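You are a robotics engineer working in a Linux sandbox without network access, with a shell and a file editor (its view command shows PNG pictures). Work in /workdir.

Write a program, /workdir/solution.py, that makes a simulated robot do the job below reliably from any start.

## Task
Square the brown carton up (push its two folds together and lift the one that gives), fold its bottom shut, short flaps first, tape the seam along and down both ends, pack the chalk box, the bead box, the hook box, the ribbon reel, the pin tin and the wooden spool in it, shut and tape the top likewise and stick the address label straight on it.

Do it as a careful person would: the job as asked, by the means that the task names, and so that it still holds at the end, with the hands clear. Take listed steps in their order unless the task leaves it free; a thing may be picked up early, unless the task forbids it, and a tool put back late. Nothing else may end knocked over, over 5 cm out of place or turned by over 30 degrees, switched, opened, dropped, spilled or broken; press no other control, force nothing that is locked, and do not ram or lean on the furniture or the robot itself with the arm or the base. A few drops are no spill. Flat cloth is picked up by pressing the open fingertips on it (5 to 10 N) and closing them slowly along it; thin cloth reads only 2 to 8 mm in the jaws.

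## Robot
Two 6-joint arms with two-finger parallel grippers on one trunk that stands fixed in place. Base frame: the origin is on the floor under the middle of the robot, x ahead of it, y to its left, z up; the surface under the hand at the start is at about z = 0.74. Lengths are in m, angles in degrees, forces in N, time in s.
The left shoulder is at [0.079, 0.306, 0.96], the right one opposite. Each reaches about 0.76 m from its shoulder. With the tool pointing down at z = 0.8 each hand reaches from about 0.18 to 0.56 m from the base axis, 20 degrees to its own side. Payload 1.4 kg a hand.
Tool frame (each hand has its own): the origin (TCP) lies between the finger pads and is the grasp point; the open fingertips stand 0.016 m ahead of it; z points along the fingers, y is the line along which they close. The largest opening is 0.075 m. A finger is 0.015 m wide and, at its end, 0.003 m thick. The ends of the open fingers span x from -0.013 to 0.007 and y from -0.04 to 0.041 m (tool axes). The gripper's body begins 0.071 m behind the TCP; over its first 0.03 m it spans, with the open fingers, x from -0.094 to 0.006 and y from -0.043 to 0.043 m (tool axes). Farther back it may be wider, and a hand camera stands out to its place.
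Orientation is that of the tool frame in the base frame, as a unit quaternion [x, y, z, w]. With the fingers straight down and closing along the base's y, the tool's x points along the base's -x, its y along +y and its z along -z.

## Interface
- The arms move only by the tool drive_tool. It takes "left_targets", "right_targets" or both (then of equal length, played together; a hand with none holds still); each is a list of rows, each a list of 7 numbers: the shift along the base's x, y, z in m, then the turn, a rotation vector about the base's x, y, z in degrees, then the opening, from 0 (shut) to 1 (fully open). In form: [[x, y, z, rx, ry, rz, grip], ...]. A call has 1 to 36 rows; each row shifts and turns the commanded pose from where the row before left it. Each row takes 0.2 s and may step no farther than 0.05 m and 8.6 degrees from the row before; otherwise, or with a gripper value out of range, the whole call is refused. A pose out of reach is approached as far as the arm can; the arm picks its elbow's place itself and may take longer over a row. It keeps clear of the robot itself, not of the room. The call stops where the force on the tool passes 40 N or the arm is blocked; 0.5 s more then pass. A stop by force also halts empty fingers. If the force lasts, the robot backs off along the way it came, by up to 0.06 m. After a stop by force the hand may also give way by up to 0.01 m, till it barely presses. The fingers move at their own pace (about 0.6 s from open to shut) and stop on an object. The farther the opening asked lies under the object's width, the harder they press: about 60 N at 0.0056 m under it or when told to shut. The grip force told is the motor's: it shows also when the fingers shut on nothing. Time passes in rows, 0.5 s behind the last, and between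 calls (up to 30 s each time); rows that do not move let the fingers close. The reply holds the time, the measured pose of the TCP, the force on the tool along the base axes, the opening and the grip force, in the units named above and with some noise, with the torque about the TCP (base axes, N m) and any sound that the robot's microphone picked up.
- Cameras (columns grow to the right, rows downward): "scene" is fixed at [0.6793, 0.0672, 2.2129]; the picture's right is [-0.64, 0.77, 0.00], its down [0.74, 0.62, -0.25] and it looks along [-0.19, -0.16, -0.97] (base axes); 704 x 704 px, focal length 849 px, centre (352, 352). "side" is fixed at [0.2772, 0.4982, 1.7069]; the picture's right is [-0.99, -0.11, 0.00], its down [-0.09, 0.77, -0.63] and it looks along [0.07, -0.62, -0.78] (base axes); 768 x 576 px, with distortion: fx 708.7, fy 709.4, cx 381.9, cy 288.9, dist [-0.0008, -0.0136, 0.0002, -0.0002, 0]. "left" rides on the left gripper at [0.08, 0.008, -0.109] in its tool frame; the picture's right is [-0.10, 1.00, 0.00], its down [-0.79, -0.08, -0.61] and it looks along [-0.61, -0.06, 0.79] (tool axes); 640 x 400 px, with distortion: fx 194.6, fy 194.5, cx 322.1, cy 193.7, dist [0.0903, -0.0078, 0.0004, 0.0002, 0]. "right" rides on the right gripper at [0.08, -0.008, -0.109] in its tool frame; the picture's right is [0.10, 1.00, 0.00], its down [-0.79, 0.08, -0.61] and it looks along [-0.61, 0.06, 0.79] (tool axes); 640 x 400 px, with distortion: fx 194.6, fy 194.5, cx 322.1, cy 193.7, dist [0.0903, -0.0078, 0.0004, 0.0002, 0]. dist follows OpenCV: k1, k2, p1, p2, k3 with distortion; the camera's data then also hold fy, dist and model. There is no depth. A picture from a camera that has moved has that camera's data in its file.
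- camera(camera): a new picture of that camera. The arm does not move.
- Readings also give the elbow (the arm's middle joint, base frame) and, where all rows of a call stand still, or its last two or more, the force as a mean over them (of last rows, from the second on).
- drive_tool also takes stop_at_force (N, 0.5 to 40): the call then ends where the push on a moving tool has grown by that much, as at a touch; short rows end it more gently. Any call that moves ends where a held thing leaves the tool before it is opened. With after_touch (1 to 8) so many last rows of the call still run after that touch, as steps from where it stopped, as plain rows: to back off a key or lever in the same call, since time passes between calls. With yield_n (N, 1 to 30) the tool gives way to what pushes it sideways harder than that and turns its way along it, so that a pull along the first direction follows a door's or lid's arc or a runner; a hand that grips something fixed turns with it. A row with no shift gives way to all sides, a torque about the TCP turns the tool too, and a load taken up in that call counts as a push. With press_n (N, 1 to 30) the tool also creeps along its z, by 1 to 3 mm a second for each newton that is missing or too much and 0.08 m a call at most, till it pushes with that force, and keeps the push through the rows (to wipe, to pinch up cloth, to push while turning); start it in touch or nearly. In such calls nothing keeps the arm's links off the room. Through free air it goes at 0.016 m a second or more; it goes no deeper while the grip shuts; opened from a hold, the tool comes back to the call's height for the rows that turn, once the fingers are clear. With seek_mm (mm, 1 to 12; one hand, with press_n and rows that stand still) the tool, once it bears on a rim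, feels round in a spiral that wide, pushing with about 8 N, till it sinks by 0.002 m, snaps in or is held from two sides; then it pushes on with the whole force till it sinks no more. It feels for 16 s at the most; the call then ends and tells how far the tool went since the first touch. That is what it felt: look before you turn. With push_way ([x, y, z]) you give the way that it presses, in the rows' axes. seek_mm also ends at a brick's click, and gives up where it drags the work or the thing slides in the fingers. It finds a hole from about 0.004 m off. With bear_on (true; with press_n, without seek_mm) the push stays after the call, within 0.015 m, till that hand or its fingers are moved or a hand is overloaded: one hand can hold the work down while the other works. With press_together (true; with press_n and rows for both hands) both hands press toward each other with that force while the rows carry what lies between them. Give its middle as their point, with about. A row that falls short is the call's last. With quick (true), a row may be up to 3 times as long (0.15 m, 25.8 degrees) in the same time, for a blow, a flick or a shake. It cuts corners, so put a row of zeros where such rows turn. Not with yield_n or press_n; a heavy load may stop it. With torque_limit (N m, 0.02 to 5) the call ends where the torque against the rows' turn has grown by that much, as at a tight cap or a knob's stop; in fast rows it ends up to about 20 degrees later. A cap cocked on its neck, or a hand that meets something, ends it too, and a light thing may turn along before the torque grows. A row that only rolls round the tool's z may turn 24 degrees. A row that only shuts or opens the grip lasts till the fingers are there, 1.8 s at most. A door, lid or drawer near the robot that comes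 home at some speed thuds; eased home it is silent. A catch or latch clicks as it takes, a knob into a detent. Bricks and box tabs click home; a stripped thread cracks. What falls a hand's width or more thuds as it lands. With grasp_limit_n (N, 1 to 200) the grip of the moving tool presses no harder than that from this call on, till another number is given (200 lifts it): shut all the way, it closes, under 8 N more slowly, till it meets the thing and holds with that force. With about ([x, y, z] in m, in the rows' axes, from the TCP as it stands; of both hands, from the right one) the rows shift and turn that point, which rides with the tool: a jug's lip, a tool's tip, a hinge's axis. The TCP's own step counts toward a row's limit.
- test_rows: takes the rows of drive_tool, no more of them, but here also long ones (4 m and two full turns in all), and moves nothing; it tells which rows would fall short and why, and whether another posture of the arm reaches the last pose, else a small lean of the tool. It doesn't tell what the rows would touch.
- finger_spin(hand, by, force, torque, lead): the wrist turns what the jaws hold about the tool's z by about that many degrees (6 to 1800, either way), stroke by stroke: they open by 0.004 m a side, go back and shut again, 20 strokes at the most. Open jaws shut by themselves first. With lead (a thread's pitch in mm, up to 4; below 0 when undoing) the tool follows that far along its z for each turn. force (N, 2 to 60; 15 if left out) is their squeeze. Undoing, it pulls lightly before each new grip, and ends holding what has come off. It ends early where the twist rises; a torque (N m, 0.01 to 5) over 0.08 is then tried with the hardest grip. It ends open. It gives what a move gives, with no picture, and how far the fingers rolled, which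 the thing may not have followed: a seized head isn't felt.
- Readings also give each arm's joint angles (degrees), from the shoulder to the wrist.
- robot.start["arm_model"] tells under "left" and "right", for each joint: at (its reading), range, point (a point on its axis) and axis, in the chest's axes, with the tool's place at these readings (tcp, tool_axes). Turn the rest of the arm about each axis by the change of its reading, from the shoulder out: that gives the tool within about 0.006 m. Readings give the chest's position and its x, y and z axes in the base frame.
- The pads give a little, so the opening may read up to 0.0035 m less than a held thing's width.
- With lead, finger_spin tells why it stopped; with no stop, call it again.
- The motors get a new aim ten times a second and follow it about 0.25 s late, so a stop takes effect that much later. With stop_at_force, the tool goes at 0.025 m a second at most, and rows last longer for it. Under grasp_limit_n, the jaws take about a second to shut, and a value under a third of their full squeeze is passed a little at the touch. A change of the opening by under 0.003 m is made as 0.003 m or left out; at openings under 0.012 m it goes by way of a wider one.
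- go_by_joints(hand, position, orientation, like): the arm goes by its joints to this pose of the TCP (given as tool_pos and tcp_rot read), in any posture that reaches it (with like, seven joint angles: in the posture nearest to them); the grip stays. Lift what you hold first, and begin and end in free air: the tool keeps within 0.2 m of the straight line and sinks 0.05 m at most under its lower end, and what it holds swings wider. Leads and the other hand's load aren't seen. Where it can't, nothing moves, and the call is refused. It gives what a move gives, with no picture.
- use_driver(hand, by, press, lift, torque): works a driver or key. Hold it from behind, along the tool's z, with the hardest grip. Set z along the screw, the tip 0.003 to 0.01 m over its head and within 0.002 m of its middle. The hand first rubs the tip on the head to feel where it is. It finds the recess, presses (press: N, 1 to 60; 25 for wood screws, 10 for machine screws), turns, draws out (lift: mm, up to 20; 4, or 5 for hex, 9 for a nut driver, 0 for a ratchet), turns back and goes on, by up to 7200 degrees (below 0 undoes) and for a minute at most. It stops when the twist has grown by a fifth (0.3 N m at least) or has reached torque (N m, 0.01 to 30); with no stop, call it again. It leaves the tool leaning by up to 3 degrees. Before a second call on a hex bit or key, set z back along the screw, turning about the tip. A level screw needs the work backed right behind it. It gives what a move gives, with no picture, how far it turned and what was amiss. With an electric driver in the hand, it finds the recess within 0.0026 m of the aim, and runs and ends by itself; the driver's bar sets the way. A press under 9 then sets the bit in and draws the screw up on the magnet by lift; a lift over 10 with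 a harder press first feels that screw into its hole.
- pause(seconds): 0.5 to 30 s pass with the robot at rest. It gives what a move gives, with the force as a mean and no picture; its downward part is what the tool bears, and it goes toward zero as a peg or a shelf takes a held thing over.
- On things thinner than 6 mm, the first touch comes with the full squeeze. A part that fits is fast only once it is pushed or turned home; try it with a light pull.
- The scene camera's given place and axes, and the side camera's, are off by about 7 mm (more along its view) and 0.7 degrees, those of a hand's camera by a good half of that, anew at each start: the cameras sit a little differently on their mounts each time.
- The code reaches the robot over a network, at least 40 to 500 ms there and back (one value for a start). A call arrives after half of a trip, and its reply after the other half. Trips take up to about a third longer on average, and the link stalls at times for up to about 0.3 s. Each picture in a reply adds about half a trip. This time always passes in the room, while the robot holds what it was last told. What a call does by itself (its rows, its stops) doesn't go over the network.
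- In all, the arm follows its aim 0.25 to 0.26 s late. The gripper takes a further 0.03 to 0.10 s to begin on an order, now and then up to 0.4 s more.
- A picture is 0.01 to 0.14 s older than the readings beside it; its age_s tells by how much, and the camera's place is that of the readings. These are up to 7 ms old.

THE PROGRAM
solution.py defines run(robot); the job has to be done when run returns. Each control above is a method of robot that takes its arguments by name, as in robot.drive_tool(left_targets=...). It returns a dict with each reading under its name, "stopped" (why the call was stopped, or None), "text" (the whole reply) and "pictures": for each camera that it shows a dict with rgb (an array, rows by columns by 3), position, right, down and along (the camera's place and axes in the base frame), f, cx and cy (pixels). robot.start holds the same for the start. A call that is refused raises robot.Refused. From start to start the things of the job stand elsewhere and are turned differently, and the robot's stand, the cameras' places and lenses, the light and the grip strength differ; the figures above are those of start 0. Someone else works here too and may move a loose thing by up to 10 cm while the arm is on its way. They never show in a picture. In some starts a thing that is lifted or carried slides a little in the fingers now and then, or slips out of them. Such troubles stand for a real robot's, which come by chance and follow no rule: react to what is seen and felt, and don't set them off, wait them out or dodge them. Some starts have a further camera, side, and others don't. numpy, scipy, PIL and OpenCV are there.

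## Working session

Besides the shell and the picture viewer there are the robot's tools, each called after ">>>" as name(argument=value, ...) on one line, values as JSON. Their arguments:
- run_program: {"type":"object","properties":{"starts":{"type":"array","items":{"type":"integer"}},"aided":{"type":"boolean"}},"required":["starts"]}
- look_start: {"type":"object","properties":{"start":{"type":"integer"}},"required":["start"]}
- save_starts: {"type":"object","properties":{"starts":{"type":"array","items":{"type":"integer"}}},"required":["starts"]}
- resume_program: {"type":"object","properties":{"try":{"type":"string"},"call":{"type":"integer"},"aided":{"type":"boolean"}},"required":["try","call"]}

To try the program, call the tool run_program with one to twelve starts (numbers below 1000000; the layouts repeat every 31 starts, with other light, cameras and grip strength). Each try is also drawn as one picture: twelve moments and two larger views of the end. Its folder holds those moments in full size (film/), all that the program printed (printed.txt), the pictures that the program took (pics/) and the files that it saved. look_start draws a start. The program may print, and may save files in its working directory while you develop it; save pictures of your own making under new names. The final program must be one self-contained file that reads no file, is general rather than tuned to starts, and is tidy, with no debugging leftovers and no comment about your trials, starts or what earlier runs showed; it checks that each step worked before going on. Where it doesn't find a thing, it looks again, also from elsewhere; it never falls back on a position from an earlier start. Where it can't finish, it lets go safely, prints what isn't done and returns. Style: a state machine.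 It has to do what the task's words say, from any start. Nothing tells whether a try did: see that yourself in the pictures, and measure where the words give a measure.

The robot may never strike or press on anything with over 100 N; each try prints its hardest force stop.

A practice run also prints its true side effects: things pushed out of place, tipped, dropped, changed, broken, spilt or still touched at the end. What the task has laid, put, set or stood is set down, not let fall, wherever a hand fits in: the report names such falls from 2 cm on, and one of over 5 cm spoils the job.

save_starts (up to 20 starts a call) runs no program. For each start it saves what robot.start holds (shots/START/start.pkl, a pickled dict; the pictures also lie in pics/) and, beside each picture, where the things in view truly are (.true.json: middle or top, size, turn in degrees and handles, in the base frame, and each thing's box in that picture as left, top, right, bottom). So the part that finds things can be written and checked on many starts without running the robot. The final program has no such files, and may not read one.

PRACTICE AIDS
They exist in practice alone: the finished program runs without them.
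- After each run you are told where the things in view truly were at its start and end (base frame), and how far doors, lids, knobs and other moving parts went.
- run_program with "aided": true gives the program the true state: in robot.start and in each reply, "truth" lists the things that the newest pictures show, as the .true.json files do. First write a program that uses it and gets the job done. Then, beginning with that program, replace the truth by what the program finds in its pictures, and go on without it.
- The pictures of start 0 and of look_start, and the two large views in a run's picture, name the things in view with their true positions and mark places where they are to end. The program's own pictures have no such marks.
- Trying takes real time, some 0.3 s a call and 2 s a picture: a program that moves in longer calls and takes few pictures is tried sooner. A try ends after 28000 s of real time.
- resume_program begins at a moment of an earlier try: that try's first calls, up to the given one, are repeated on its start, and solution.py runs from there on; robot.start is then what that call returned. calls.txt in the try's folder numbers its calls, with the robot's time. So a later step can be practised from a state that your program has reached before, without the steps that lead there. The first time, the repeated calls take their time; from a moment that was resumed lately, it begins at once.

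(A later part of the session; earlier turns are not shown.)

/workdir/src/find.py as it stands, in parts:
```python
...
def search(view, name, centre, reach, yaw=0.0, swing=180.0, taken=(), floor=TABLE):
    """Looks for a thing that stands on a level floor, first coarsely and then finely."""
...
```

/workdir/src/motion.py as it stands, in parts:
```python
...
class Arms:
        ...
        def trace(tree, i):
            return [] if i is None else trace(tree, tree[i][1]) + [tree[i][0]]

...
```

>>> run_program(starts=[0,1,2,4,5,6,7,8], aided=true)

```text
start 0: the program ran to its end; ended at 1942 s after 976 calls; force stops 0; side effects: none; picture: runs/094_start0/film.png
truly, at the start (base frame, m): brown carton middle [0.423, -0.264, 0.742], turned -107.0 degrees; chalk box middle [0.294, -0.007, 0.752], turned 137.0 degrees; brown carton inside top [0.38, -0.251, 0.818], turned -107.0 degrees; bead box middle [0.376, -0.071, 0.757], turned 95.0 degrees; hook box middle [0.298, 0.081, 0.75], turned -151.0 degrees; ribbon reel middle [0.388, 0.104, 0.754], turned 149.0 degrees; pin tin middle [0.472, 0.024, 0.753], turned 16.0 degrees; wooden spool middle [0.301, -0.103, 0.76], turned 169.0 degrees; address label middle [0.65, -0.001, 0.815], turned -119.0 degrees; cone holder middle [0.348, 0.375, 0.757], turned -97.0 degrees; brown carton left bottom flap middle [0.352, -0.205, 0.748], turned to 0.0 degrees (shut 90.0, open 0.0); brown carton front bottom flap middle [0.338, -0.238, 0.742], turned to 0.0 degrees (shut 90.0, open 0.0); cone holder middle [0.341, 0.316, 0.757], turned -97.0 degrees; felt pad middle [0.357, 0.451, 0.744], turned -97.0 degrees; brown carton left wall middle [0.433, -0.23, 0.748], turned to 2.0 degrees (shut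 90.0, open 0.0); cone holder middle [0.334, 0.256, 0.757], turned -97.0 degrees
truly, at the end (base frame, m): brown carton middle [0.538, -0.168, 0.792], turned -52.0 degrees; chalk box middle [0.537, -0.229, 0.759], turned 125.0 degrees; brown carton inside top [0.477, -0.215, 0.748], turned -52.0 degrees; bead box middle [0.507, -0.188, 0.76], turned -142.0 degrees; hook box middle [0.458, -0.144, 0.757], turned -50.0 degrees; ribbon reel middle [0.459, -0.212, 0.77], turned -154.0 degrees; pin tin middle [0.493, -0.267, 0.76], turned -43.0 degrees; wooden spool middle [0.457, -0.248, 0.764], turned 97.0 degrees; address label middle [0.456, -0.236, 0.845], turned -141.0 degrees; cone holder middle [0.348, 0.375, 0.757], turned -97.0 degrees; cone holder middle [0.341, 0.316, 0.757], turned -97.0 degrees; felt pad middle [0.357, 0.451, 0.744], turned -97.0 degrees; thread guide bar middle [0.44, 0.405, 0.746], turned -97.0 degrees; cone holder middle [0.334, 0.256, 0.757], turned -97.0 degrees; felt pad middle [0.367, 0.533, 0.744], turned -97.0 degrees; spool rod middle [0.42, 0.19, 0.794], turned -97.0 degrees
truly, parts that move: brown carton left bottom flap turns from 90 (shut) to 0 (open) degrees: 0 at the start, -0.9 to 165 on the way, 89.7 at the end; brown carton front bottom flap turns from 90 (shut) to 0 (open) degrees: 0 at the start, -2 to 90.3 on the way, 90 at the end; brown carton left wall turns from 90 (shut) to 0 (open) degrees: 2 at the start, 2 to 90.1 on the way, 87.4 at the end; brown carton left top flap turns from 90 (shut) to 0 (open) degrees: 0 at the start, -0.3 to 161.1 on the way, 94.6 at the end; brown carton front top flap turns from 90 (shut) to 0 (open) degrees: 0 at the start, -1.5 to 90.4 on the way, 90.4 at the end; brown carton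 back bottom flap turns from 90 (shut) to 0 (open) degrees: 0 at the start, -2.2 to 90.3 on the way, 90 at the end; brown carton back wall turns from 90 (shut) to 0 (open) degrees: 178 at the start, 89.9 to 178 on the way, 92.6 at the end; brown carton back top flap turns from 90 (shut) to 0 (open) degrees: 0 at the start, -0.7 to 90.3 on the way, 90.2 at the end
@83 square: the fold did not give
@505 stow: the hand does not get into the carton
@545 stow: the hand does not get into the carton
@569 stow: stopped in row 23 (right hand): the held thing left the tool; the commanded pose is now the measure
@607 stow: the hand does not get into the carton
@851 tape: stopped in row 5 (right hand): the held thing left the tool; the commanded pose is now the measured
@973 Done.
END call 976 t1941 cpu72 mem214 [0.538,

start 1: the program ran to its end; ended at 411 s after 227 calls; force stops 0; side effects: none; picture: runs/094_start1/film.png
truly, at the start (base frame, m): brown carton middle [0.524, -0.201, 0.742], turned -98.0 degrees; chalk box middle [0.403, -0.031, 0.752], turned 113.0 degrees; brown carton inside top [0.479, -0.195, 0.818], turned -98.0 degrees; bead box middle [0.48, -0.031, 0.757], turned -128.0 degrees; hook box middle [0.719, -0.178, 0.75], turned 111.0 degrees; ribbon reel middle [0.405, 0.104, 0.754], turned 177.0 degrees; pin tin middle [0.554, 0.05, 0.753], turned -111.0 degrees; wooden spool middle [0.687, 0.133, 0.76], turned 1.0 degrees; address label middle [0.739, 0.013, 0.815], turned -92.0 degrees; brown carton front bottom flap middle [0.436, -0.189, 0.742], turned to 0.0 degrees (shut 90.0, open 0.0); brown carton left bottom flap middle [0.445, -0.154, 0.748], turned to 0.0 degrees (shut 90.0, open 0.0); cone holder middle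 [0.454, 0.379, 0.757], turned -92.0 degrees; felt pad middle [0.456, 0.455, 0.744], turned -92.0 degrees; brown carton back bottom flap middle [0.414, -0.337, 0.751], turned to 0.0 degrees (shut 90.0, open 0.0); cone holder middle [0.452, 0.319, 0.757], turned -92.0 degrees; brown carton left wall middle [0.529, -0.167, 0.748], turned to 2.0 degrees (shut 90.0, open 0.0)
truly, at the end (base frame, m): brown carton middle [0.398, -0.24, 0.866], turned -80.0 degrees; chalk box middle [0.403, -0.031, 0.752], turned 113.0 degrees; brown carton inside top [0.474, -0.227, 0.911], turned -80.0 degrees; bead box middle [0.48, -0.031, 0.757], turned -128.0 degrees; hook box middle [0.442, 0.038, 0.75], turned 69.0 degrees; ribbon reel middle [0.405, 0.104, 0.754], turned 177.0 degrees; pin tin middle [0.554, 0.05, 0.753], turned -111.0 degrees; wooden spool middle [0.687, 0.133, 0.76], turned 1.0 degrees; address label middle [0.739, 0.013, 0.815], turned -92.0 degrees; brown carton front bottom flap middle [0.397, -0.241, 0.955], turned to -1.5 degrees (shut 90.0, open 0.0); brown carton right bottom flap middle [0.493, -0.335, 0.949], turned to 20.1 degrees (shut 90.0, open 0.0); brown carton left bottom flap middle [0.456, -0.141, 0.949], turned to 20.3 degrees (shut 90.0, open 0.0); brown carton back bottom flap middle [0.552, -0.235, 0.955], turned to -1.5 degrees (shut 90.0, open 0.0); cone holder middle [0.454, 0.379, 0.757], turned -92.0 degrees; cone holder middle [0.452, 0.319, 0.757], turned -92.0 degrees; felt pad middle [0.456, 0.455, 0.744], turned -92.0 degrees
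truly, parts that move: brown carton front bottom flap turns from 90 (shut) to 0 (open) degrees: 0 at the start, -4.6 to 0 on the way, -1.5 at the end; brown carton left bottom flap turns from 90 (shut) to 0 (open) degrees: 0 at the start, -0.5 to 44.8 on the way, 20.3 at the end; brown carton back bottom flap turns from 90 (shut) to 0 (open) degrees: 0 at the start, -8.4 to 1.2 on the way, -1.5 at the end; brown carton left wall turns from 90 (shut) to 0 (open) degrees: 2 at the start, 2 to 89.1 on the way, 81.8 at the end; brown carton back wall turns from 90 (shut) to 0 (open) degrees: 178 at the start, 90.9 to 178 on the way, 98.2 at the end; brown carton left top flap turns from 90 (shut) to 0 (open) degrees: 0 at the start, 0 to 0 on the way, 0 at the end; brown carton front top flap turns from 90 (shut) to 0 (open) degrees: 0 at the start, 0 to 1.4 on the way, 0.9 at the end; brown carton right bottom flap turns from 90 (shut) to 0 (open) degrees: -0 at the start, -0 to 44.6 on the way, 20.1 at the end
@36 clear_bench: the fingers missed the hook box
@130 stand: a pose is out of the reach of the right arm
@180 fold_short: there is no room to press the short flaps
@190 fold_short: there is no room to press the short flaps
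@200 fold_short: there is no room to press the short flaps
@210 fold_short: there is no room to press the short flaps
@220 fold_short: there is no room to press the short flaps
@224 Not done: shutting and taping the bottom, packing the chalk box, packing the bead box, packing the hook b
END call 227 t410 cpu33 mem239 [0.398, -

start 2: the program ran to its end; ended at 740 s after 370 calls; force stops 0; side effects: none; picture: runs/094_start2/film.png
truly, at the start (base frame, m): brown carton middle [0.518, -0.082, 0.742], turned -93.0 degrees; chalk box middle [0.381, 0.085, 0.752], turned -139.0 degrees; brown carton inside top [0.473, -0.079, 0.818], turned -93.0 degrees; bead box middle [0.364, 0.241, 0.757], turned 169.0 degrees; hook box middle [0.539, 0.098, 0.75], turned 96.0 degrees; ribbon reel middle [0.349, 0.164, 0.754], turned -79.0 degrees; pin tin middle [0.465, 0.114, 0.753], turned 136.0 degrees; wooden spool middle [0.334, -0.084, 0.76], turned -111.0 degrees; address label middle [0.641, 0.16, 0.815], turned -82.0 degrees; spool rod middle [0.439, 0.307, 0.794], turned -85.0 degrees; cone holder middle [0.347, 0.294, 0.757], turned -85.0 degrees; brown carton front bottom flap middle [0.429, -0.077, 0.742], turned to 0.0 degrees (shut 90.0, open 0.0); brown carton left bottom flap middle [0.435, -0.042, 0.748], turned to 0.0 degrees (shut 90.0, open 0.0); spool rod middle [0.481, 0.311, 0.794], turned -85.0 degrees; brown carton back bottom flap middle [0.421, -0.227, 0.751], turned to 0.0 degrees (shut 90.0, open 0.0); cone holder middle [0.342, 0.354, 0.757], turned -85.0 degrees
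truly, at the end (base frame, m): brown carton middle [0.368, -0.249, 0.866], turned -80.0 degrees; chalk box middle [0.381, 0.085, 0.752], turned -139.0 degrees; brown carton inside top [0.444, -0.235, 0.911], turned -80.0 degrees; bead box middle [0.364, 0.241, 0.757], turned 169.0 degrees; hook box middle [0.539, 0.098, 0.75], turned 96.0 degrees; ribbon reel middle [0.349, 0.164, 0.754], turned -79.0 degrees; pin tin middle [0.465, 0.114, 0.753], turned 136.0 degrees; wooden spool middle [0.334, -0.085, 0.76], turned -111.0 degrees; address label middle [0.641, 0.16, 0.815], turned -82.0 degrees; brown carton front bottom flap middle [0.367, -0.249, 0.955], turned to -1.5 degrees (shut 90.0, open 0.0); brown carton right bottom flap middle [0.459, -0.311, 0.923], turned to 75.1 degrees (shut 90.0, open 0.0); brown carton left bottom flap middle [0.429, -0.164, 0.924], turned to 73.6 degrees (shut 90.0, open 0.0); brown carton back bottom flap middle [0.521, -0.227, 0.955], turned to -1.5 degrees (shut 90.0, open 0.0); cone holder middle [0.337, 0.414, 0.757], turned -85.0 degrees; cone holder middle [0.331, 0.473, 0.757], turned -85.0 degrees; cone holder middle [0.342, 0.354, 0.757], turned -85.0 degrees
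truly, parts that move: brown carton front bottom flap turns from 90 (shut) to 0 (open) degrees: 0 at the start, -5.9 to 0 on the way, -1.5 at the end; brown carton left bottom flap turns from 90 (shut) to 0 (open) degrees: 0 at the start, -0.3 to 136.6 on the way, 73.6 at the end; brown carton back bottom flap turns from 90 (shut) to 0 (open) degrees: 0 at the start, -11.3 to 6.6 on the way, -1.5 at the end; brown carton left wall turns from 90 (shut) to 0 (open) degrees: 2 at the start, 2 to 89.5 on the way, 87.4 at the end; brown carton back wall turns from 90 (shut) to 0 (open) degrees: 178 at the start, 90.5 to 178 on the way, 92.8 at the end; brown carton left top flap turns from 90 (shut) to 0 (open) degrees: 0 at the start, 0 to 0 on the way, 0 at the end; brown carton front top flap turns from 90 (shut) to 0 (open) degrees: 0 at the start, 0 to 1 on the way, 1 at the end; brown carton right bottom flap turns from 90 (shut) to 0 (open) degrees: -0 at the start, -1.6 to 129.6 on the way, 75.1 at the end
@74 square: the fold did not give
@104 square: the finger missed the lower layer
@134 square: the finger missed the lower layer
@164 square: the finger missed the lower layer
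@194 square: the finger missed the lower layer
@225 square: the finger missed the lower layer
@293 stand: a pose is out of the reach of the right arm
@341 fold_short: right hand out of reach, approached as far as the arm can: row 14 (row 14: the arm can't take
@357 fold_short: a pose is out of the reach of the left arm
@359 fold_short: a pose is out of the reach of the left arm
@361 fold_short: a pose is out of the reach of the left arm
@363 fold_short: a pose is out of the reach of the left arm
@365 While letting go: a pose is out of the reach of the left arm
@367 Not done: shutting and taping the bottom, packing the chalk box, packing the bead box, packing the hook b
END call 370 t738 cpu53 mem264 [0.368, -

start 4: the program ran to its end; ended at 1683 s after 941 calls; force stops 1, the hardest at 40 N; side effects: none; picture: runs/094_start4/film.png
truly, at the start (base frame, m): brown carton middle [0.462, -0.152, 0.742], turned -56.0 degrees; chalk box middle [0.463, 0.058, 0.752], turned 127.0 degrees; brown carton inside top [0.426, -0.177, 0.818], turned -56.0 degrees; bead box middle [0.315, -0.027, 0.757], turned 112.0 degrees; hook box middle [0.557, 0.014, 0.75], turned -39.0 degrees; ribbon reel middle [0.345, 0.083, 0.754], turned -54.0 degrees; pin tin middle [0.42, 0.159, 0.753], turned 84.0 degrees; wooden spool middle [0.48, 0.148, 0.76], turned 174.0 degrees; address label middle [0.665, 0.027, 0.815], turned -64.0 degrees; cone holder middle [0.354, 0.41, 0.757], turned -91.0 degrees; cone holder middle [0.353, 0.35, 0.757], turned -91.0 degrees; brown carton left bottom flap middle [0.372, -0.17, 0.748], turned to 0.0 degrees (shut 90.0, open 0.0); felt pad middle [0.356, 0.486, 0.744], turned -91.0 degrees; brown carton front bottom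 flap middle [0.389, -0.202, 0.742], turned to 0.0 degrees (shut 90.0, open 0.0); cone holder middle [0.351, 0.29, 0.757], turned -91.0 degrees; felt pad middle [0.358, 0.569, 0.744], turned -91.0 degrees
truly, at the end (base frame, m): brown carton middle [0.54, -0.165, 0.792], turned -52.0 degrees; chalk box middle [0.542, -0.231, 0.759], turned 123.0 degrees; brown carton inside top [0.48, -0.213, 0.748], turned -52.0 degrees; bead box middle [0.504, -0.191, 0.76], turned 39.0 degrees; hook box middle [0.473, -0.143, 0.757], turned 133.0 degrees; ribbon reel middle [0.434, -0.188, 0.761], turned -69.0 degrees; pin tin middle [0.492, -0.262, 0.76], turned -130.0 degrees; wooden spool middle [0.454, -0.236, 0.764], turned 112.0 degrees; address label middle [0.454, -0.238, 0.845], turned -151.0 degrees; cone holder middle [0.354, 0.41, 0.757], turned -91.0 degrees; cone holder middle [0.353, 0.35, 0.757], turned -91.0 degrees; felt pad middle [0.356, 0.486, 0.744], turned -91.0 degrees; cone holder middle [0.351, 0.29, 0.757], turned -91.0 degrees; thread guide bar middle [0.443, 0.448, 0.746], turned -91.0 degrees; spool rod middle [0.443, 0.233, 0.794], turned -91.0 degrees; cone holder middle [0.35, 0.23, 0.757], turned -91.0 degrees
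truly, parts that move: brown carton left bottom flap turns from 90 (shut) to 0 (open) degrees: 0 at the start, -2.3 to 165.6 on the way, 89.7 at the end; brown carton front bottom flap turns from 90 (shut) to 0 (open) degrees: 0 at the start, -3.7 to 90.3 on the way, 90 at the end; brown carton left wall turns from 90 (shut) to 0 (open) degrees: 2 at the start, 2 to 90.1 on the way, 88.3 at the end; brown carton left top flap turns from 90 (shut) to 0 (open) degrees: 0 at the start, -1.2 to 146.6 on the way, 89.9 at the end; brown carton front top flap turns from 90 (shut) to 0 (open) degrees: 0 at the start, -1.5 to 89.6 on the way, 89.6 at the end; brown carton back wall turns from 90 (shut) to 0 (open) degrees: 178 at the start, 89.9 to 178 on the way, 91.7 at the end; brown carton back bottom flap turns from 90 (shut) to 0 (open) degrees: 0 at the start, -6.3 to 90.3 on the way, 90 at the end; brown carton back top flap turns from 90 (shut) to 0 (open) degrees: 0 at the start, -0.3 to 90.4 on the way, 90.2 at the end
@60 square: something is in the way of the fingers
@441 stow: stopped in row 5 (right hand): the held thing left the tool; the commanded pose is now the measured
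@458 fetch: the hook box is not where it was seen
@484 fetch: the fingers missed the hook box
@500 fetch: the hook box is not where it was seen
@632 fold_short: right hand out of reach, approached as far as the arm can: row 14 (row 14: the arm can't take
@815 tape: the tape does not hold the flaps down
@912 stick_label: stopped in row 1 (right hand): the force on the tool passed its limit at 40 N (the readings 
@938 Not done: the label is 9 degrees askew.
END call 941 t1683 cpu68 mem226 [0.54, -

start 5: the program ran to its end; ended at 2868 s after 1470 calls; force stops 0; side effects: none; picture: runs/094_start5/film.png
truly, at the start (base frame, m): brown carton middle [0.447, -0.19, 0.742], turned -91.0 degrees; chalk box middle [0.33, 0.073, 0.752], turned 42.0 degrees; brown carton inside top [0.402, -0.189, 0.818], turned -91.0 degrees; bead box middle [0.535, 0.138, 0.757], turned -88.0 degrees; hook box middle [0.371, -0.019, 0.75], turned -128.0 degrees; ribbon reel middle [0.392, 0.196, 0.754], turned 91.0 degrees; pin tin middle [0.503, -0.002, 0.753], turned -73.0 degrees; wooden spool middle [0.616, -0.055, 0.76], turned 162.0 degrees; address label middle [0.657, 0.072, 0.815], turned -93.0 degrees; cone holder middle [0.379, 0.443, 0.757], turned -93.0 degrees; cone holder middle [0.375, 0.383, 0.757], turned -93.0 degrees; cone holder middle [0.372, 0.323, 0.757], turned -93.0 degrees; felt pad middle [0.383, 0.519, 0.744], turned -93.0 degrees; cone holder middle [0.369, 0.263, 0.757], turned -93.0 degrees; brown carton left bottom flap middle [0.362, -0.153, 0.748], turned to 0.0 degrees (shut 90.0, open 0.0); brown carton front bottom flap middle [0.358, -0.188, 0.742], turned to 0.0 degrees (shut 90.0, open 0.0)
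truly, at the end (base frame, m): brown carton middle [0.511, -0.192, 0.792], turned -72.0 degrees; chalk box middle [0.48, -0.251, 0.759], turned -72.0 degrees; brown carton inside top [0.438, -0.215, 0.748], turned -72.0 degrees; bead box middle [0.473, -0.184, 0.764], turned 172.0 degrees; hook box middle [0.359, -0.023, 0.75], turned 120.0 degrees; ribbon reel middle [0.392, 0.196, 0.754], turned 91.0 degrees; pin tin middle [0.504, -0.002, 0.753], turned -73.0 degrees; wooden spool middle [0.409, 0.057, 0.76], turned -145.0 degrees; address label middle [0.657, 0.072, 0.815], turned -93.0 degrees; cone holder middle [0.375, 0.383, 0.757], turned -93.0 degrees; cone holder middle [0.379, 0.443, 0.757], turned -93.0 degrees; cone holder middle [0.372, 0.323, 0.757], turned -93.0 degrees; felt pad middle [0.383, 0.519, 0.744], turned -93.0 degrees; spool rod middle [0.462, 0.263, 0.794], turned -93.0 degrees; cone holder middle [0.369, 0.263, 0.757], turned -93.0 degrees; thread guide bar middle [0.469, 0.478, 0.746], turned -93.0 degrees
truly, parts that move: brown carton left bottom flap turns from 90 (shut) to 0 (open) degrees: 0 at the start, -0.4 to 164.8 on the way, 89.7 at the end; brown carton front bottom flap turns from 90 (shut) to 0 (open) degrees: 0 at the start, -4.8 to 90.3 on the way, 89.9 at the end; brown carton left wall turns from 90 (shut) to 0 (open) degrees: 2 at the start, 2 to 90.1 on the way, 87.4 at the end; brown carton left top flap turns from 90 (shut) to 0 (open) degrees: 0 at the start, 0 to 0 on the way, 0 at the end; brown carton front top flap turns from 90 (shut) to 0 (open) degrees: 0 at the start, 0 to 4.2 on the way, 0.9 at the end; brown carton back bottom flap turns from 90 (shut) to 0 (open) degrees: 0 at the start, -6.6 to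 89.8 on the way, 89.8 at the end; brown carton back wall turns from 90 (shut) to 0 (open) degrees: 178 at the start, 89.9 to 178 on the way, 92.6 at the end; brown carton right bottom flap turns from 90 (shut) to 0 (open) degrees: -0 at the start, -0 to 167.8 on the way, 89.7 at the end
@73 square: the finger missed the lower layer
@90 square: no clear way for the right arm
@422 fetch: stopped in row 8 (right hand): the held thing left the tool; the commanded pose is now the measure
@513 stow: stopped in row 8 (right hand): the held thing left the tool; the commanded pose is now the measured
@565 stow: the hand does not get into the carton
@603 stow: the hand does not get into the carton
@643 stow: the hand does not get into the carton
@683 stow: the hand does not get into the carton
@692 stow: right hand out of reach, approached as far as the arm can: row 21 (row 21: joint 4 at its end (1 is
@726 stow: the hand does not get into the carton
@767 stow: the hand does not get into the carton
@803 fetch: the fingers missed the hook box
@839 stow: the hand does not get into the carton
@889 stow: the hand does not get into the carton
@894 stow: stopped in row 2 (right hand): the held thing left the tool; the commanded pose is now the measured
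@933 stow: the hand does not get into the carton
@956 fetch: stopped in row 8 (right hand): the held thing left the tool; the commanded pose is now the measure
@988 stow: the hand does not get into the carton
@1029 stow: the hand does not get into the carton
@1046 fetch: right hand out of reach, approached as far as the arm can: row 6 (row 6: joint 4 at its end (1 is
@1094 stow: the hand does not get into the carton
@1145 stow: the hand does not get into the carton
@1185 stow: the hand does not get into the carton
@1224 stow: the hand does not get into the carton
@1264 stow: the hand does not get into the carton
@1303 stow: the hand does not get into the carton
@1341 stow: the hand does not get into the carton
@1380 stow: the hand does not get into the carton
@1420 stow: the hand does not get into the carton
@1458 stow: the hand does not get into the carton
@1467 While letting go: right hand out of reach, approached as far as the arm can: row 21 (row 21: joint 4 at 
@1467 While letting go: a pose is out of the reach of the right arm
@1467 Not done: packing the hook box, packing the ribbon reel, packing the pin tin, packing the wooden spool, 
END call 1470 t2867 cpu121 mem257 [0.511

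start 6: the program ran to its end; ended at 504 s after 300 calls; force stops 0; side effects: np gun is still touched; picture: runs/094_start6/film.png
truly, at the start (base frame, m): chalk box middle [0.365, 0.114, 0.752], turned 66.0 degrees; brown carton inside top [0.401, -0.075, 0.818], turned -90.0 degrees; bead box middle [0.616, 0.064, 0.757], turned -132.0 degrees; hook box middle [0.585, 0.239, 0.75], turned -30.0 degrees; ribbon reel middle [0.359, 0.268, 0.754], turned -32.0 degrees; pin tin middle [0.445, 0.255, 0.753], turned 84.0 degrees; wooden spool middle [0.503, 0.115, 0.76], turned -125.0 degrees; address label middle [0.687, 0.207, 0.815], turned -105.0 degrees; brown carton front bottom flap middle [0.356, -0.075, 0.742], turned to 0.0 degrees (shut 90.0, open 0.0); brown carton left bottom flap middle [0.36, -0.04, 0.748], turned to 0.0 degrees (shut 90.0, open 0.0); brown carton back bottom flap middle [0.356, -0.225, 0.751], turned to 0.0 degrees (shut 90.0, open 0.0); brown carton left wall middle [0.445, -0.04, 0.748], turned to 2.0 degrees (shut 90.0, open 0.0); brown carton back wall middle [0.445, -0.225, 0.751], turned to 178.0 degrees (shut 90.0, open 0.0); cone holder middle [0.362, 0.353, 0.757], turned -87.0 degrees; brown carton left top flap middle [0.53, -0.041, 0.748], turned to 0.0 degrees (shut 90.0, open 0.0); brown carton front top flap middle [0.534, -0.076, 0.742], turned to 0.0 degrees (shut 90.0, open 0.0)
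truly, at the end (base frame, m): brown carton middle [0.42, -0.269, 0.866], turned -51.0 degrees; chalk box middle [0.365, 0.114, 0.752], turned 66.0 degrees; brown carton inside top [0.48, -0.221, 0.911], turned -51.0 degrees; bead box middle [0.616, 0.065, 0.757], turned -132.0 degrees; hook box middle [0.585, 0.239, 0.75], turned -30.0 degrees; ribbon reel middle [0.359, 0.268, 0.754], turned -32.0 degrees; pin tin middle [0.445, 0.255, 0.753], turned 84.0 degrees; wooden spool middle [0.503, 0.115, 0.76], turned -125.0 degrees; address label middle [0.687, 0.207, 0.815], turned -105.0 degrees; red tape gun middle [0.347, -0.255, 1.207], turned 5.0 degrees; brown carton front bottom flap middle [0.44, -0.253, 0.946], turned to 41.5 degrees (shut 90.0, open 0.0); brown carton left bottom flap middle [0.435, -0.166, 0.915], turned to 87.8 degrees (shut 90.0, open 0.0); spool rod middle [0.455, 0.362, 0.794], turned -87.0 degrees; cone holder middle [0.36, 0.413, 0.757], turned -87.0 degrees; cone holder middle [0.357, 0.473, 0.757], turned -87.0 degrees; cone holder middle [0.362, 0.353, 0.757], turned -87.0 degrees
truly, parts that move: brown carton front bottom flap turns from 90 (shut) to 0 (open) degrees: 0 at the start, -5 to 83.1 on the way, 41.5 at the end; brown carton left bottom flap turns from 90 (shut) to 0 (open) degrees: 0 at the start, -1.9 to 161.1 on the way, 87.8 at the end; brown carton back bottom flap turns from 90 (shut) to 0 (open) degrees: 0 at the start, -6.1 to 82.8 on the way, 41.8 at the end; brown carton left wall turns from 90 (shut) to 0 (open) degrees: 2 at the start, 2 to 89.3 on the way, 88.4 at the end; brown carton back wall turns from 90 (shut) to 0 (open) degrees: 178 at the start, 90.7 to 178 on the way, 91.6 at the end; brown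 carton left top flap turns from 90 (shut) to 0 (open) degrees: 0 at the start, 0 to 1.3 on the way, 1.2 at the end; brown carton front top flap turns from 90 (shut) to 0 (open) degrees: 0 at the start, 0 to 0.5 on the way, 0.4 at the end; brown carton back top flap turns from 90 (shut) to 0 (open) degrees: 0 at the start, 0 to 0 on the way, 0 at the end
@59 square: the finger missed the lower layer
@128 stand: a pose is out of the reach of the right arm
@265 take_gun: there is no room to turn the tape gun round
@272 take_gun: there is no room to turn the tape gun round
@279 take_gun: there is no room to turn the tape gun round
@286 take_gun: there is no room to turn the tape gun round
@293 take_gun: there is no room to turn the tape gun round
@296 While letting go: there is no room to lay the tape gun down
@297 Not done: shutting and taping the bottom, packing the chalk box, packing the bead box, packing the hook b
END call 300 t503 cpu38 mem261 [0.42, -0

start 7: the program ran to its end; ended at 1628 s after 883 calls; force stops 0; side effects: none; picture: runs/094_start7/film.png
truly, at the start (base frame, m): brown carton middle [0.423, -0.133, 0.742], turned -100.0 degrees; chalk box middle [0.292, -0.003, 0.752], turned 77.0 degrees; brown carton inside top [0.379, -0.125, 0.818], turned -100.0 degrees; bead box middle [0.37, 0.099, 0.757], turned -84.0 degrees; hook box middle [0.428, 0.221, 0.75], turned -94.0 degrees; ribbon reel middle [0.299, 0.092, 0.754], turned -174.0 degrees; pin tin middle [0.346, 0.204, 0.753], turned 79.0 degrees; wooden spool middle [0.55, 0.004, 0.76], turned 68.0 degrees; address label middle [0.507, 0.119, 0.815], turned -94.0 degrees; brown carton front bottom flap middle [0.336, -0.117, 0.742], turned to 0.0 degrees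 (shut 90.0, open 0.0); brown carton left bottom flap middle [0.346, -0.083, 0.748], turned to 0.0 degrees (shut 90.0, open 0.0); brown carton back bottom flap middle [0.309, -0.264, 0.751], turned to 0.0 degrees (shut 90.0, open 0.0); brown carton left wall middle [0.429, -0.098, 0.748], turned to 2.0 degrees (shut 90.0, open 0.0); label feeder middle [0.533, 0.117, 0.777], turned -94.0 degrees; spool rod middle [0.391, 0.322, 0.794], turned -90.0 degrees; brown carton back wall middle [0.396, -0.28, 0.751], turned to 178.0 degrees (shut 90.0, open 0.0)
truly, at the end (base frame, m): brown carton middle [0.552, -0.131, 0.792], turned -56.0 degrees; chalk box middle [0.549, -0.196, 0.759], turned 119.0 degrees; brown carton inside top [0.488, -0.173, 0.748], turned -56.0 degrees; bead box middle [0.518, -0.154, 0.76], turned 33.0 degrees; hook box middle [0.486, -0.104, 0.757], turned -58.0 degrees; ribbon reel middle [0.441, -0.138, 0.761], turned 149.0 degrees; pin tin middle [0.504, -0.233, 0.76], turned 143.0 degrees; wooden spool middle [0.463, -0.197, 0.764], turned -89.0 degrees; address label middle [0.465, -0.194, 0.845], turned -146.0 degrees; spool rod middle [0.391, 0.322, 0.794], turned -90.0 degrees; cone holder middle [0.298, 0.437, 0.757], turned -90.0 degrees; cone holder middle [0.298, 0.377, 0.757], turned -90.0 degrees; spool rod middle [0.433, 0.322, 0.794], turned -90.0 degrees; cone holder middle [0.298, 0.497, 0.757], turned -90.0 degrees; cone holder middle [0.298, 0.317, 0.757], turned -90.0 degrees; spool rod middle [0.475, 0.322, 0.794], turned -90.0 degrees
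truly, parts that move: brown carton front bottom flap turns from 90 (shut) to 0 (open) degrees: 0 at the start, -4.4 to 90.3 on the way, 90 at the end; brown carton left bottom flap turns from 90 (shut) to 0 (open) degrees: 0 at the start, -1.4 to 162.1 on the way, 89.7 at the end; brown carton back bottom flap turns from 90 (shut) to 0 (open) degrees: 0 at the start, -3.5 to 90.1 on the way, 90 at the end; brown carton left wall turns from 90 (shut) to 0 (open) degrees: 2 at the start, 2 to 90.2 on the way, 88.3 at the end; brown carton back wall turns from 90 (shut) to 0 (open) degrees: 178 at the start, 89.8 to 178 on the way, 91.7 at the end; brown carton left top flap turns from 90 (shut) to 0 (open) degrees: 0 at the start, -1 to 146.5 on the way, 89.9 at the end; brown carton front top flap turns from 90 (shut) to 0 (open) degrees: 0 at the start, -5 to 90.3 on the way, 90.2 at the end; brown carton right bottom flap turns from 90 (shut) to 0 (open) degrees: -0 at the start, -1 to 165.4 on the way, 89.7 at the end
@221 take_gun: the tape gun is not where it was seen
@237 take_gun: stopped in row 7 (right hand): the held thing left the tool; the commanded pose is now the meas
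@250 take_gun: the tape gun is not where it was seen
@322 rest_gun: right hand out of reach, approached as far as the arm can: row 14 (row 14: the arm can't take t
@493 fetch: stopped in row 5 (right hand): the held thing left the tool; the commanded pose is now the measure
@546 fetch: the fingers missed the pin tin
@562 fetch: the pin tin is not where it was seen
@880 Done.
END call 883 t1628 cpu68 mem216 [0.552,

start 8: the program ran to its end; ended at 1493 s after 704 calls; force stops 0; side effects: none; picture: runs/094_start8/film.png
truly, at the start (base frame, m): brown carton middle [0.489, -0.214, 0.742], turned -65.0 degrees; chalk box middle [0.483, 0.019, 0.752], turned -70.0 degrees; brown carton inside top [0.449, -0.233, 0.818], turned -65.0 degrees; bead box middle [0.556, -0.01, 0.757], turned 76.0 degrees; hook box middle [0.615, 0.156, 0.75], turned 3.0 degrees; ribbon reel middle [0.399, 0.126, 0.754], turned -63.0 degrees; pin tin middle [0.61, 0.073, 0.753], turned 172.0 degrees; wooden spool middle [0.625, -0.013, 0.76], turned 92.0 degrees; address label middle [0.72, 0.041, 0.815], turned -102.0 degrees; brown carton left bottom flap middle [0.398, -0.219, 0.748], turned to 0.0 degrees (shut 90.0, open 0.0); brown carton front bottom flap middle [0.409, -0.252, 0.742], turned to 0.0 degrees (shut 90.0, open 0.0); brown carton left wall middle [0.474, -0.182, 0.748], turned to 2.0 degrees (shut 90.0, open 0.0); cone holder middle [0.424, 0.433, 0.757], turned -91.0 degrees; cone holder middle [0.423, 0.373, 0.757], turned -91.0 degrees; brown carton left top flap middle [0.551, -0.146, 0.748], turned to 0.0 degrees (shut 90.0, open 0.0); cone holder middle [0.421, 0.313, 0.757], turned -91.0 degrees
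truly, at the end (base frame, m): brown carton middle [0.517, -0.202, 0.742], turned -85.0 degrees; chalk box middle [0.483, 0.019, 0.752], turned -70.0 degrees; brown carton inside top [0.472, -0.205, 0.819], turned -85.0 degrees; bead box middle [0.556, -0.01, 0.757], turned 76.0 degrees; hook box middle [0.615, 0.156, 0.75], turned 3.0 degrees; ribbon reel middle [0.399, 0.126, 0.754], turned -63.0 degrees; pin tin middle [0.61, 0.073, 0.753], turned 172.0 degrees; wooden spool middle [0.625, -0.013, 0.76], turned 92.0 degrees; address label middle [0.72, 0.041, 0.815], turned -102.0 degrees; cone holder middle [0.424, 0.433, 0.757], turned -91.0 degrees; cone holder middle [0.423, 0.373, 0.757], turned -91.0 degrees; cone holder middle [0.421, 0.313, 0.757], turned -91.0 degrees; felt pad middle [0.425, 0.509, 0.744], turned -91.0 degrees; cone holder middle [0.42, 0.253, 0.757], turned -91.0 degrees; spool rod middle [0.513, 0.256, 0.794], turned -91.0 degrees; felt pad middle [0.427, 0.592, 0.744], turned -91.0 degrees
truly, parts that move: brown carton left bottom flap turns from 90 (shut) to 0 (open) degrees: 0 at the start, 0 to 0.1 on the way, -0 at the end; brown carton front bottom flap turns from 90 (shut) to 0 (open) degrees: 0 at the start, 0 to 0 on the way, -0 at the end; brown carton left wall turns from 90 (shut) to 0 (open) degrees: 2 at the start, 2 to 2 on the way, 2 at the end; brown carton left top flap turns from 90 (shut) to 0 (open) degrees: 0 at the start, 0 to 0 on the way, 0 at the end; brown carton back bottom flap turns from 90 (shut) to 0 (open) degrees: 0 at the start, 0 to 0.5 on the way, 0.5 at the end; brown carton front top flap turns from 90 (shut) to 0 (open) degrees: 0 at the start, 0 to 0 on the way, -0 at the end; brown carton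 back wall turns from 90 (shut) to 0 (open) degrees: 178 at the start, 178 to 178 on the way, 178 at the end; brown carton back top flap turns from 90 (shut) to 0 (open) degrees: 0 at the start, 0 to 0 on the way, 0 at the end
@57 square: something is in the way of the fingers
@79 square: something is in the way of the fingers
@101 square: something is in the way of the fingers
@123 square: something is in the way of the fingers
@145 square: something is in the way of the fingers
@167 square: something is in the way of the fingers
@189 square: something is in the way of the fingers
@211 square: something is in the way of the fingers
@233 square: something is in the way of the fingers
@255 square: something is in the way of the fingers
@277 square: something is in the way of the fingers
@299 square: something is in the way of the fingers
@321 square: something is in the way of the fingers
@343 square: something is in the way of the fingers
@365 square: something is in the way of the fingers
@387 square: something is in the way of the fingers
@409 square: something is in the way of the fingers
@431 square: something is in the way of the fingers
@453 square: something is in the way of the fingers
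@475 square: something is in the way of the fingers
@497 square: something is in the way of the fingers
@519 square: something is in the way of the fingers
@541 square: something is in the way of the fingers
@563 square: something is in the way of the fingers
@585 square: something is in the way of the fingers
@607 square: something is in the way of the fingers
@629 square: something is in the way of the fingers
@651 square: something is in the way of the fingers
@673 square: something is in the way of the fingers
@695 square: something is in the way of the fingers
@701 Not done: shutting and taping the bottom, packing the chalk box, packing the bead box, packing the hook b
END call 704 t1493 cpu127 mem228 [0.517,
```

```bash
cd /workdir
mkdir -p bak; cp -r src bak/src094; sed -n 1,200p runs/094_start8/trace.txt | grep -v "^  see" | head -24 | cut -c1-170; awk '$1>=33 && $1<=58' runs/094_start8/log.txt | cut -c1-200; grep -H "rise" runs/094_*/trace.txt | sed 's/runs.094_//; s/.trace.txt: *rise//' | tr '\n' ' '
```

```text
== survey call 1 t1 cpu0
  fit@4 s (0.519 -0.271 -64) sk2  sup0.95 n283 | [-2 11  0] y-65.0 t0
  fit@27 s (0.519 -0.271 -64) sk2  sup0.95 n283 | [-2 11  0] y-65.0 t0
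  cal [4 1 1 8 5 1 2 2 1 2] [ 0.003 -0.009  0.     0.     0.    -0.357]
== clear_bench call 30 t69 cpu9
== make_room call 30 t69 cpu9
  fit@33 s (0.522 -0.280 -64) sk2  sup0.95 n282 | [1 1 0] y-65.0 t0
    slide -86.0149 11.5224 [ 0.      0.     -0.0001] -21.534
  fit@38 slr (0.523 -0.280 -64) sk2  sup0.87 n518 | [1 2 0] y-65.0 t0 sk2
  fit@50 slr (0.523 -0.275 -85) sk2  sup0.98 n690 | [0 2 0] y-85.0 t0 sk2
== square call 50 t107 cpu10
  fit@55 slr (0.523 -0.275 -85) sk2  sup0.94 n689 | [0 2 0] y-85.0 t0 sk2
Trouble in square: something is in the way of the fingers
   at call 57 touch_table:24<open_up:78<square:67
  fit@67 slr (0.523 -0.275 -85) sk2 L-1 N-1 sup0.99 n691 | [0 2 0] y-85.0 t0 sk2
  fit@67 slr (0.523 -0.275 -85) sk2 L-1 N-1 sup0.99 n690 | [0 2 0] y-85.0 t0 sk2
  fit@67 slr (0.523 -0.275 -85) sk2 L-2 sup0.99 n689 | [0 2 0] y-85.0 t0 sk2
  fit@67 slr (0.523 -0.273 -85) sk5 R3 F4 sup0.80 n403 | [0 3 0] y-85.0 t0 sk2
  fit@67 slr (0.523 -0.275 -85) sk2 L-2 R1 N5 F1 sup0.95 n656 | [1 2 0] y-85.0 t0 sk2
== make_room call 68 t140 cpu13
  fit@72 s (0.523 -0.275 -85) sk2 L-1 N-1 sup0.99 n287 | [0 2 0] y-85.0 t0
== square call 72 t150 cpu14
  fit@77 slr (0.524 -0.275 -85) sk2 L-1 N-1 sup0.95 n697 | [1 1 0] y-85.0 t0 sk2
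Trouble in square: something is in the way of the fingers
34 t81 go_both:42<slide_flat:40 L21 [0.3552, -0.14, 0.8316] F[-0.2, 0.5, 0.4] w0.0000 
35 t85 go_both:42<slide_flat:40 R17 [0.5287, -0.5083, 0.8181] F[-3.3, 1.4, 0.2] w0.0000 
39 t87 touch_table:21<slide_flat:43 L3 [0.3543, -0.1406, 0.7825] F[-1.0, 1.3, 0.7] w0.0000 
40 t89 touch_table:22<slide_flat:43 L15 [0.3536, -0.1419, 0.7697] F[-0.3, 0.7, 2.7] w0.0000 stopped in row 9 (left hand): the force on the tool changed by as much as was asked; the commanded pose now 
41 t91 touch_table:21<slide_flat:43 R3 [0.5305, -0.5093, 0.7726] F[0.6, -0.8, 1.5] w0.0000 
42 t93 touch_table:22<slide_flat:43 R15 [0.5298, -0.5102, 0.7621] F[-3.0, 0.3, 0.0] w0.0000 stopped in row 7 (right hand): the force on the tool changed by as much as was asked; the commanded pose now
43 t95 slide_flat:44<make_room:61 L8 [0.3573, -0.1507, 0.7718] F[0.4, 1.0, 0.6] w0.0000 R8 [0.5268, -0.4996, 0.7607] F[1.8, -3.5, 5.5] w0.0000 
44 t98 slide_flat:46<make_room:61 L12 [0.4233, -0.1035, 0.7701] F[-1.4, 1.6, 0.5] w0.0000 R12 [0.4589, -0.4888, 0.7616] F[2.2, -3.7, 4.4] w0.0000 
45 t101 slide_flat:48<make_room:61 L10 [0.4216, -0.0892, 0.8338] F[-0.9, 0.3, -0.8] w0.0000 R10 [0.4521, -0.4942, 0.8292] F[-0.7, 0.3, -0.4] w0.0000 
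46 t105 locate:154<make_room:62 L18 [0.4166, -0.1125, 0.9274] F[2.0, -0.8, 0.4] w0.0000 
47 t107 locate:154<make_room:62 R7 [0.3898, -0.3386, 0.9708] F[1.2, -0.3, 1.7] w0.0000 
51 t113 go_both:42<open_up:75 L22 [0.3555, -0.2116, 0.8219] F[-1.5, 4.0, 1.3] w0.0000 
52 t116 go_both:42<open_up:75 R9 [0.4996, -0.4969, 0.8097] F[-3.7, 2.7, -0.3] w0.0000 
56 t118 touch_table:21<open_up:78 R3 [0.4992, -0.4975, 0.7692] F[-1.5, 1.5, 1.0] w0.0000 
57 t119 touch_table:22<open_up:78 R15 [0.499, -0.497, 0.7676] F[3.1, -1.1, 2.9] w0.0000 stopped in row 4 (right hand): the force on the tool changed by as much as was asked; the commanded pose now lie
58 t120 free_hands:229<regroup:238 L3 [0.355, -0.2122, 0.8225] F[-0.8, 1.0, -0.3] w0.0000 
start0 0.0067 start0 0.0037 start1 0.0034 start2 0.0058 start2 0.0084 start2 0.0085 start2 0.008 start2 0.008 start2 0.0076 start2 0.0036 start4 0.0031 start5 0.0102 start5 0.0035 start6 0.0077 start6 0.0033 start7 0.0033 
```

```bash
cd /workdir; cat > tools/tr.sh <<'E'
#!/bin/bash
# tr.sh RUN_start from to : trace and log between two calls
python3 - "$@" <<'X'
import sys,re,glob
d=glob.glob('/workdir/runs/%s_start%s'%tuple(sys.argv[1].split('/')))[0]; a,b=int(sys.argv[2]),int(sys.argv[3]); rows=[]; n=0; mode=(sys.argv[4:]or['tl'])[0]
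if 't' in mode:
  for i,l in enumerate(open(d+'/trace.txt')):
    m=re.search(r'(?:@|call )(\d+)',l)
    if m: n=int(m[1])
    if a<=n<=b: rows.append((n+0.5,i,l.rstrip()[:170]))
if 'l' in mode:
  for l in open(d+'/log.txt'):
    n=int(l.split()[0])
    if a<=n<=b: rows.append((n,0,re.sub(r' t\d+','',l.rstrip(),1).replace(', ',' ').replace('the force on the tool changed by as much as was asked','FORCE').split('; the comm')[0][:190]))
for r in sorted(rows): print(r[2])
X
E
chmod +x tools/tr.sh; tools/tr.sh 094/1 108 182 t; tools/tr.sh 094/6 108 130 t; grep -h -A1 "out of reach, appr" runs/094_*/trace.txt | cut -c1-330
```

```text
  fit@111 slr (0.527 -0.243 -99) sk71 L-1 N-2 sup0.81 n641 | [-1  0  0] y-99.0 t0 sk72
== stand call 111 t212 cpu15
  see@112 tape gun scene 0.90 [-1 14] -3
  see@112 pin tin scene 0.30 [-2 -2] 0
  see@112 pin tin scene 0.30 [-2 -2] 0
    review pin tin 0.304 [ 0.0012 -0.002   0.    ]
    goal [ 0.48  -0.21   0.866] -78.0
    raise (30, -90, 0.02)
  fit@117 slr (0.527 -0.244 -99) sk72 L-1 N-2 sup0.74 n491 | [-1 -1  0] y-99.0 t0 sk72
  fit@125 slr (0.470 -0.256 -79) sk72  sup0.63 n694 | [-2 -2 -1] y-79.0 t83 sk71
  fit@130 slr (0.464 -0.228 -78) sk89 N1 sup0.70 n722 | [-1 -1  0] y-78.0 t83 sk88 bB1
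Trouble in stand: a pose is out of the reach of the right arm
   at call 130 reach:190<loaded:214<aim:59<play:84<run:105<line:113<raise_up:131<stand:84
  fit@142 slr (0.490 -0.266 -90) sk65 F-5 sup0.21 n93 | [  99    3 -124] y-76.0 t90 sk78 bB1
  fit@142 slr (0.466 -0.235 -76) sk78 R1 N1 F1 sup0.85 n766 | [-1 -1  0] y-76.0 t90 sk78 bB1
  see@143 tape gun scene 0.90 [-1 14] -3
  see@143 pin tin scene 0.30 [-2 -2] 0
  see@143 pin tin scene 0.36 [ -32 -265] 0
    review pin tin 0.3579 [-0.0288 -0.2656  0.    ]
== stand call 143 t270 cpu21
  see@144 tape gun scene 0.90 [-1 14] -3
  see@144 pin tin scene 0.30 [-2 -2] 0
  see@144 pin tin scene 0.36 [ -32 -265] 0
    review pin tin 0.356 [-0.0288 -0.2656  0.    ]
== fold_short call 144 t270 cpu22
    bend R ('right', -30, -0.025, 1)
  fit@148 slr (0.465 -0.235 -76) sk78 R2 F1 sup0.86 n748 | [-1 -2  0] y-76.0 t90 sk78 bB1
    trial [ 0.0004  0.0011  0.0001  0.7031 -0.2475  0.4315] [-0.4  0.5  1.7]
  peek@154 [-1  0 -2] y-76.0 t90 sk78 bB-8 rB45
  fit@161 slr (0.474 -0.236 -80) sk82 R22 sup0.81 n677 | [-1 -1  0] y-80.0 t90 sk82 bB-2 rB20
    bend L ('right', 30, 0.025, -1)
  fit@166 slr (0.475 -0.237 -80) sk82 R22 sup0.73 n448 | [ 0 -1  0] y-80.0 t90 sk82 bB-2 rB20
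    trial [ 0.002  -0.0017  0.0001 -0.8362 -0.332   0.233 ] [0.4 0.6 1.4]
  peek@172 [-1  1 -3] y-80.0 t89 sk82 bB-2 fB-5 lB45 rB20
  fit@180 slr (0.474 -0.239 -80) sk82 L20 R22 F-1 sup0.83 n598 | [ 0 -1  0] y-80.0 t90 sk82 bB-2 fB-2 lB20 rB20
Trouble in fold_short: there is no room to press the short flaps
   at call 180 required:12<press_short_flaps:204<fold_short:99
  fit@108 slr (0.480 -0.116 -98) sk73 R4 N1 F2 sup0.85 n681 | [0 0 0] y-97.0 t0 sk72
== stand call 108 t190 cpu16
  see@109 tape gun scene 0.91 [-3 11] -3
    goal [ 0.44  -0.19   0.866] -78.0
    raise (30, -90, 0.02)
  fit@114 slr (0.479 -0.117 -97) sk73 R1 sup0.78 n523 | [-1  0  0] y-97.0 t0 sk72
  fit@122 slr (0.424 -0.234 -79) sk73 F2 sup0.57 n628 | [-1 -2 -1] y-78.0 t84 sk72 bB2
  fit@122 slr (0.423 -0.233 -79) sk73 L1 F2 sup0.58 n631 | [-2 -1 -1] y-78.0 t84 sk72 bB2
  fit@126 slr (0.422 -0.210 -78) sk89 L1 N1 F4 sup0.66 n630 | [-1 -1 -1] y-78.0 t84 sk89 bB3
Trouble in stand: a pose is out of the reach of the right arm
   at call 128 reach:190<read:40<aim:59<play:84<run:105<line:113<let_go:104<raise_up:132<stand:84
Trouble in fold_short: right hand out of reach, approached as far as the arm can: row 14 (row 14: the arm can't take that pose from this posture; short by 0.027 m and 6.0 degrees)
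   at call 341 run:107<travel:200<watch:73<locate:154<fold_short:96
--
Trouble in fold_short: right hand out of reach, approached as far as the arm can: row 14 (row 14: the arm can't take that pose from this posture; short by 0.023 m and 8.0 degrees)
   at call 632 run:107<travel:200<go:37<bend:177<fold_short:95
--
Trouble in stow: right hand out of reach, approached as far as the arm can: row 21 (row 21: joint 4 at its end (1 is at the shoulder); short by 0.005 m and 1.0 degrees)
   at call 692 run:107<travel:200<park:204<park:30<free_hands:234<regroup:238
--
Trouble in fetch: right hand out of reach, approached as far as the arm can: row 6 (row 6: joint 4 at its end (1 is at the shoulder); short by 0.005 m and 1.0 degrees)
   at call 1046 run:107<travel:200<go:37<approach:93<lift_item:18<fetch:174
--
While letting go: right hand out of reach, approached as far as the arm can: row 21 (row 21: joint 4 at its end (1 is at the shoulder); short by 0.022 m and 6.0 degrees)
While letting go: a pose is out of the reach of the right arm
--
Trouble in rest_gun: right hand out of reach, approached as far as the arm can: row 14 (row 14: the arm can't take that pose from this posture; short by 0.016 m and 4.0 degrees)
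   at call 322 run:107<travel:200<go:37<lay_gun:29<rest_gun:145
```

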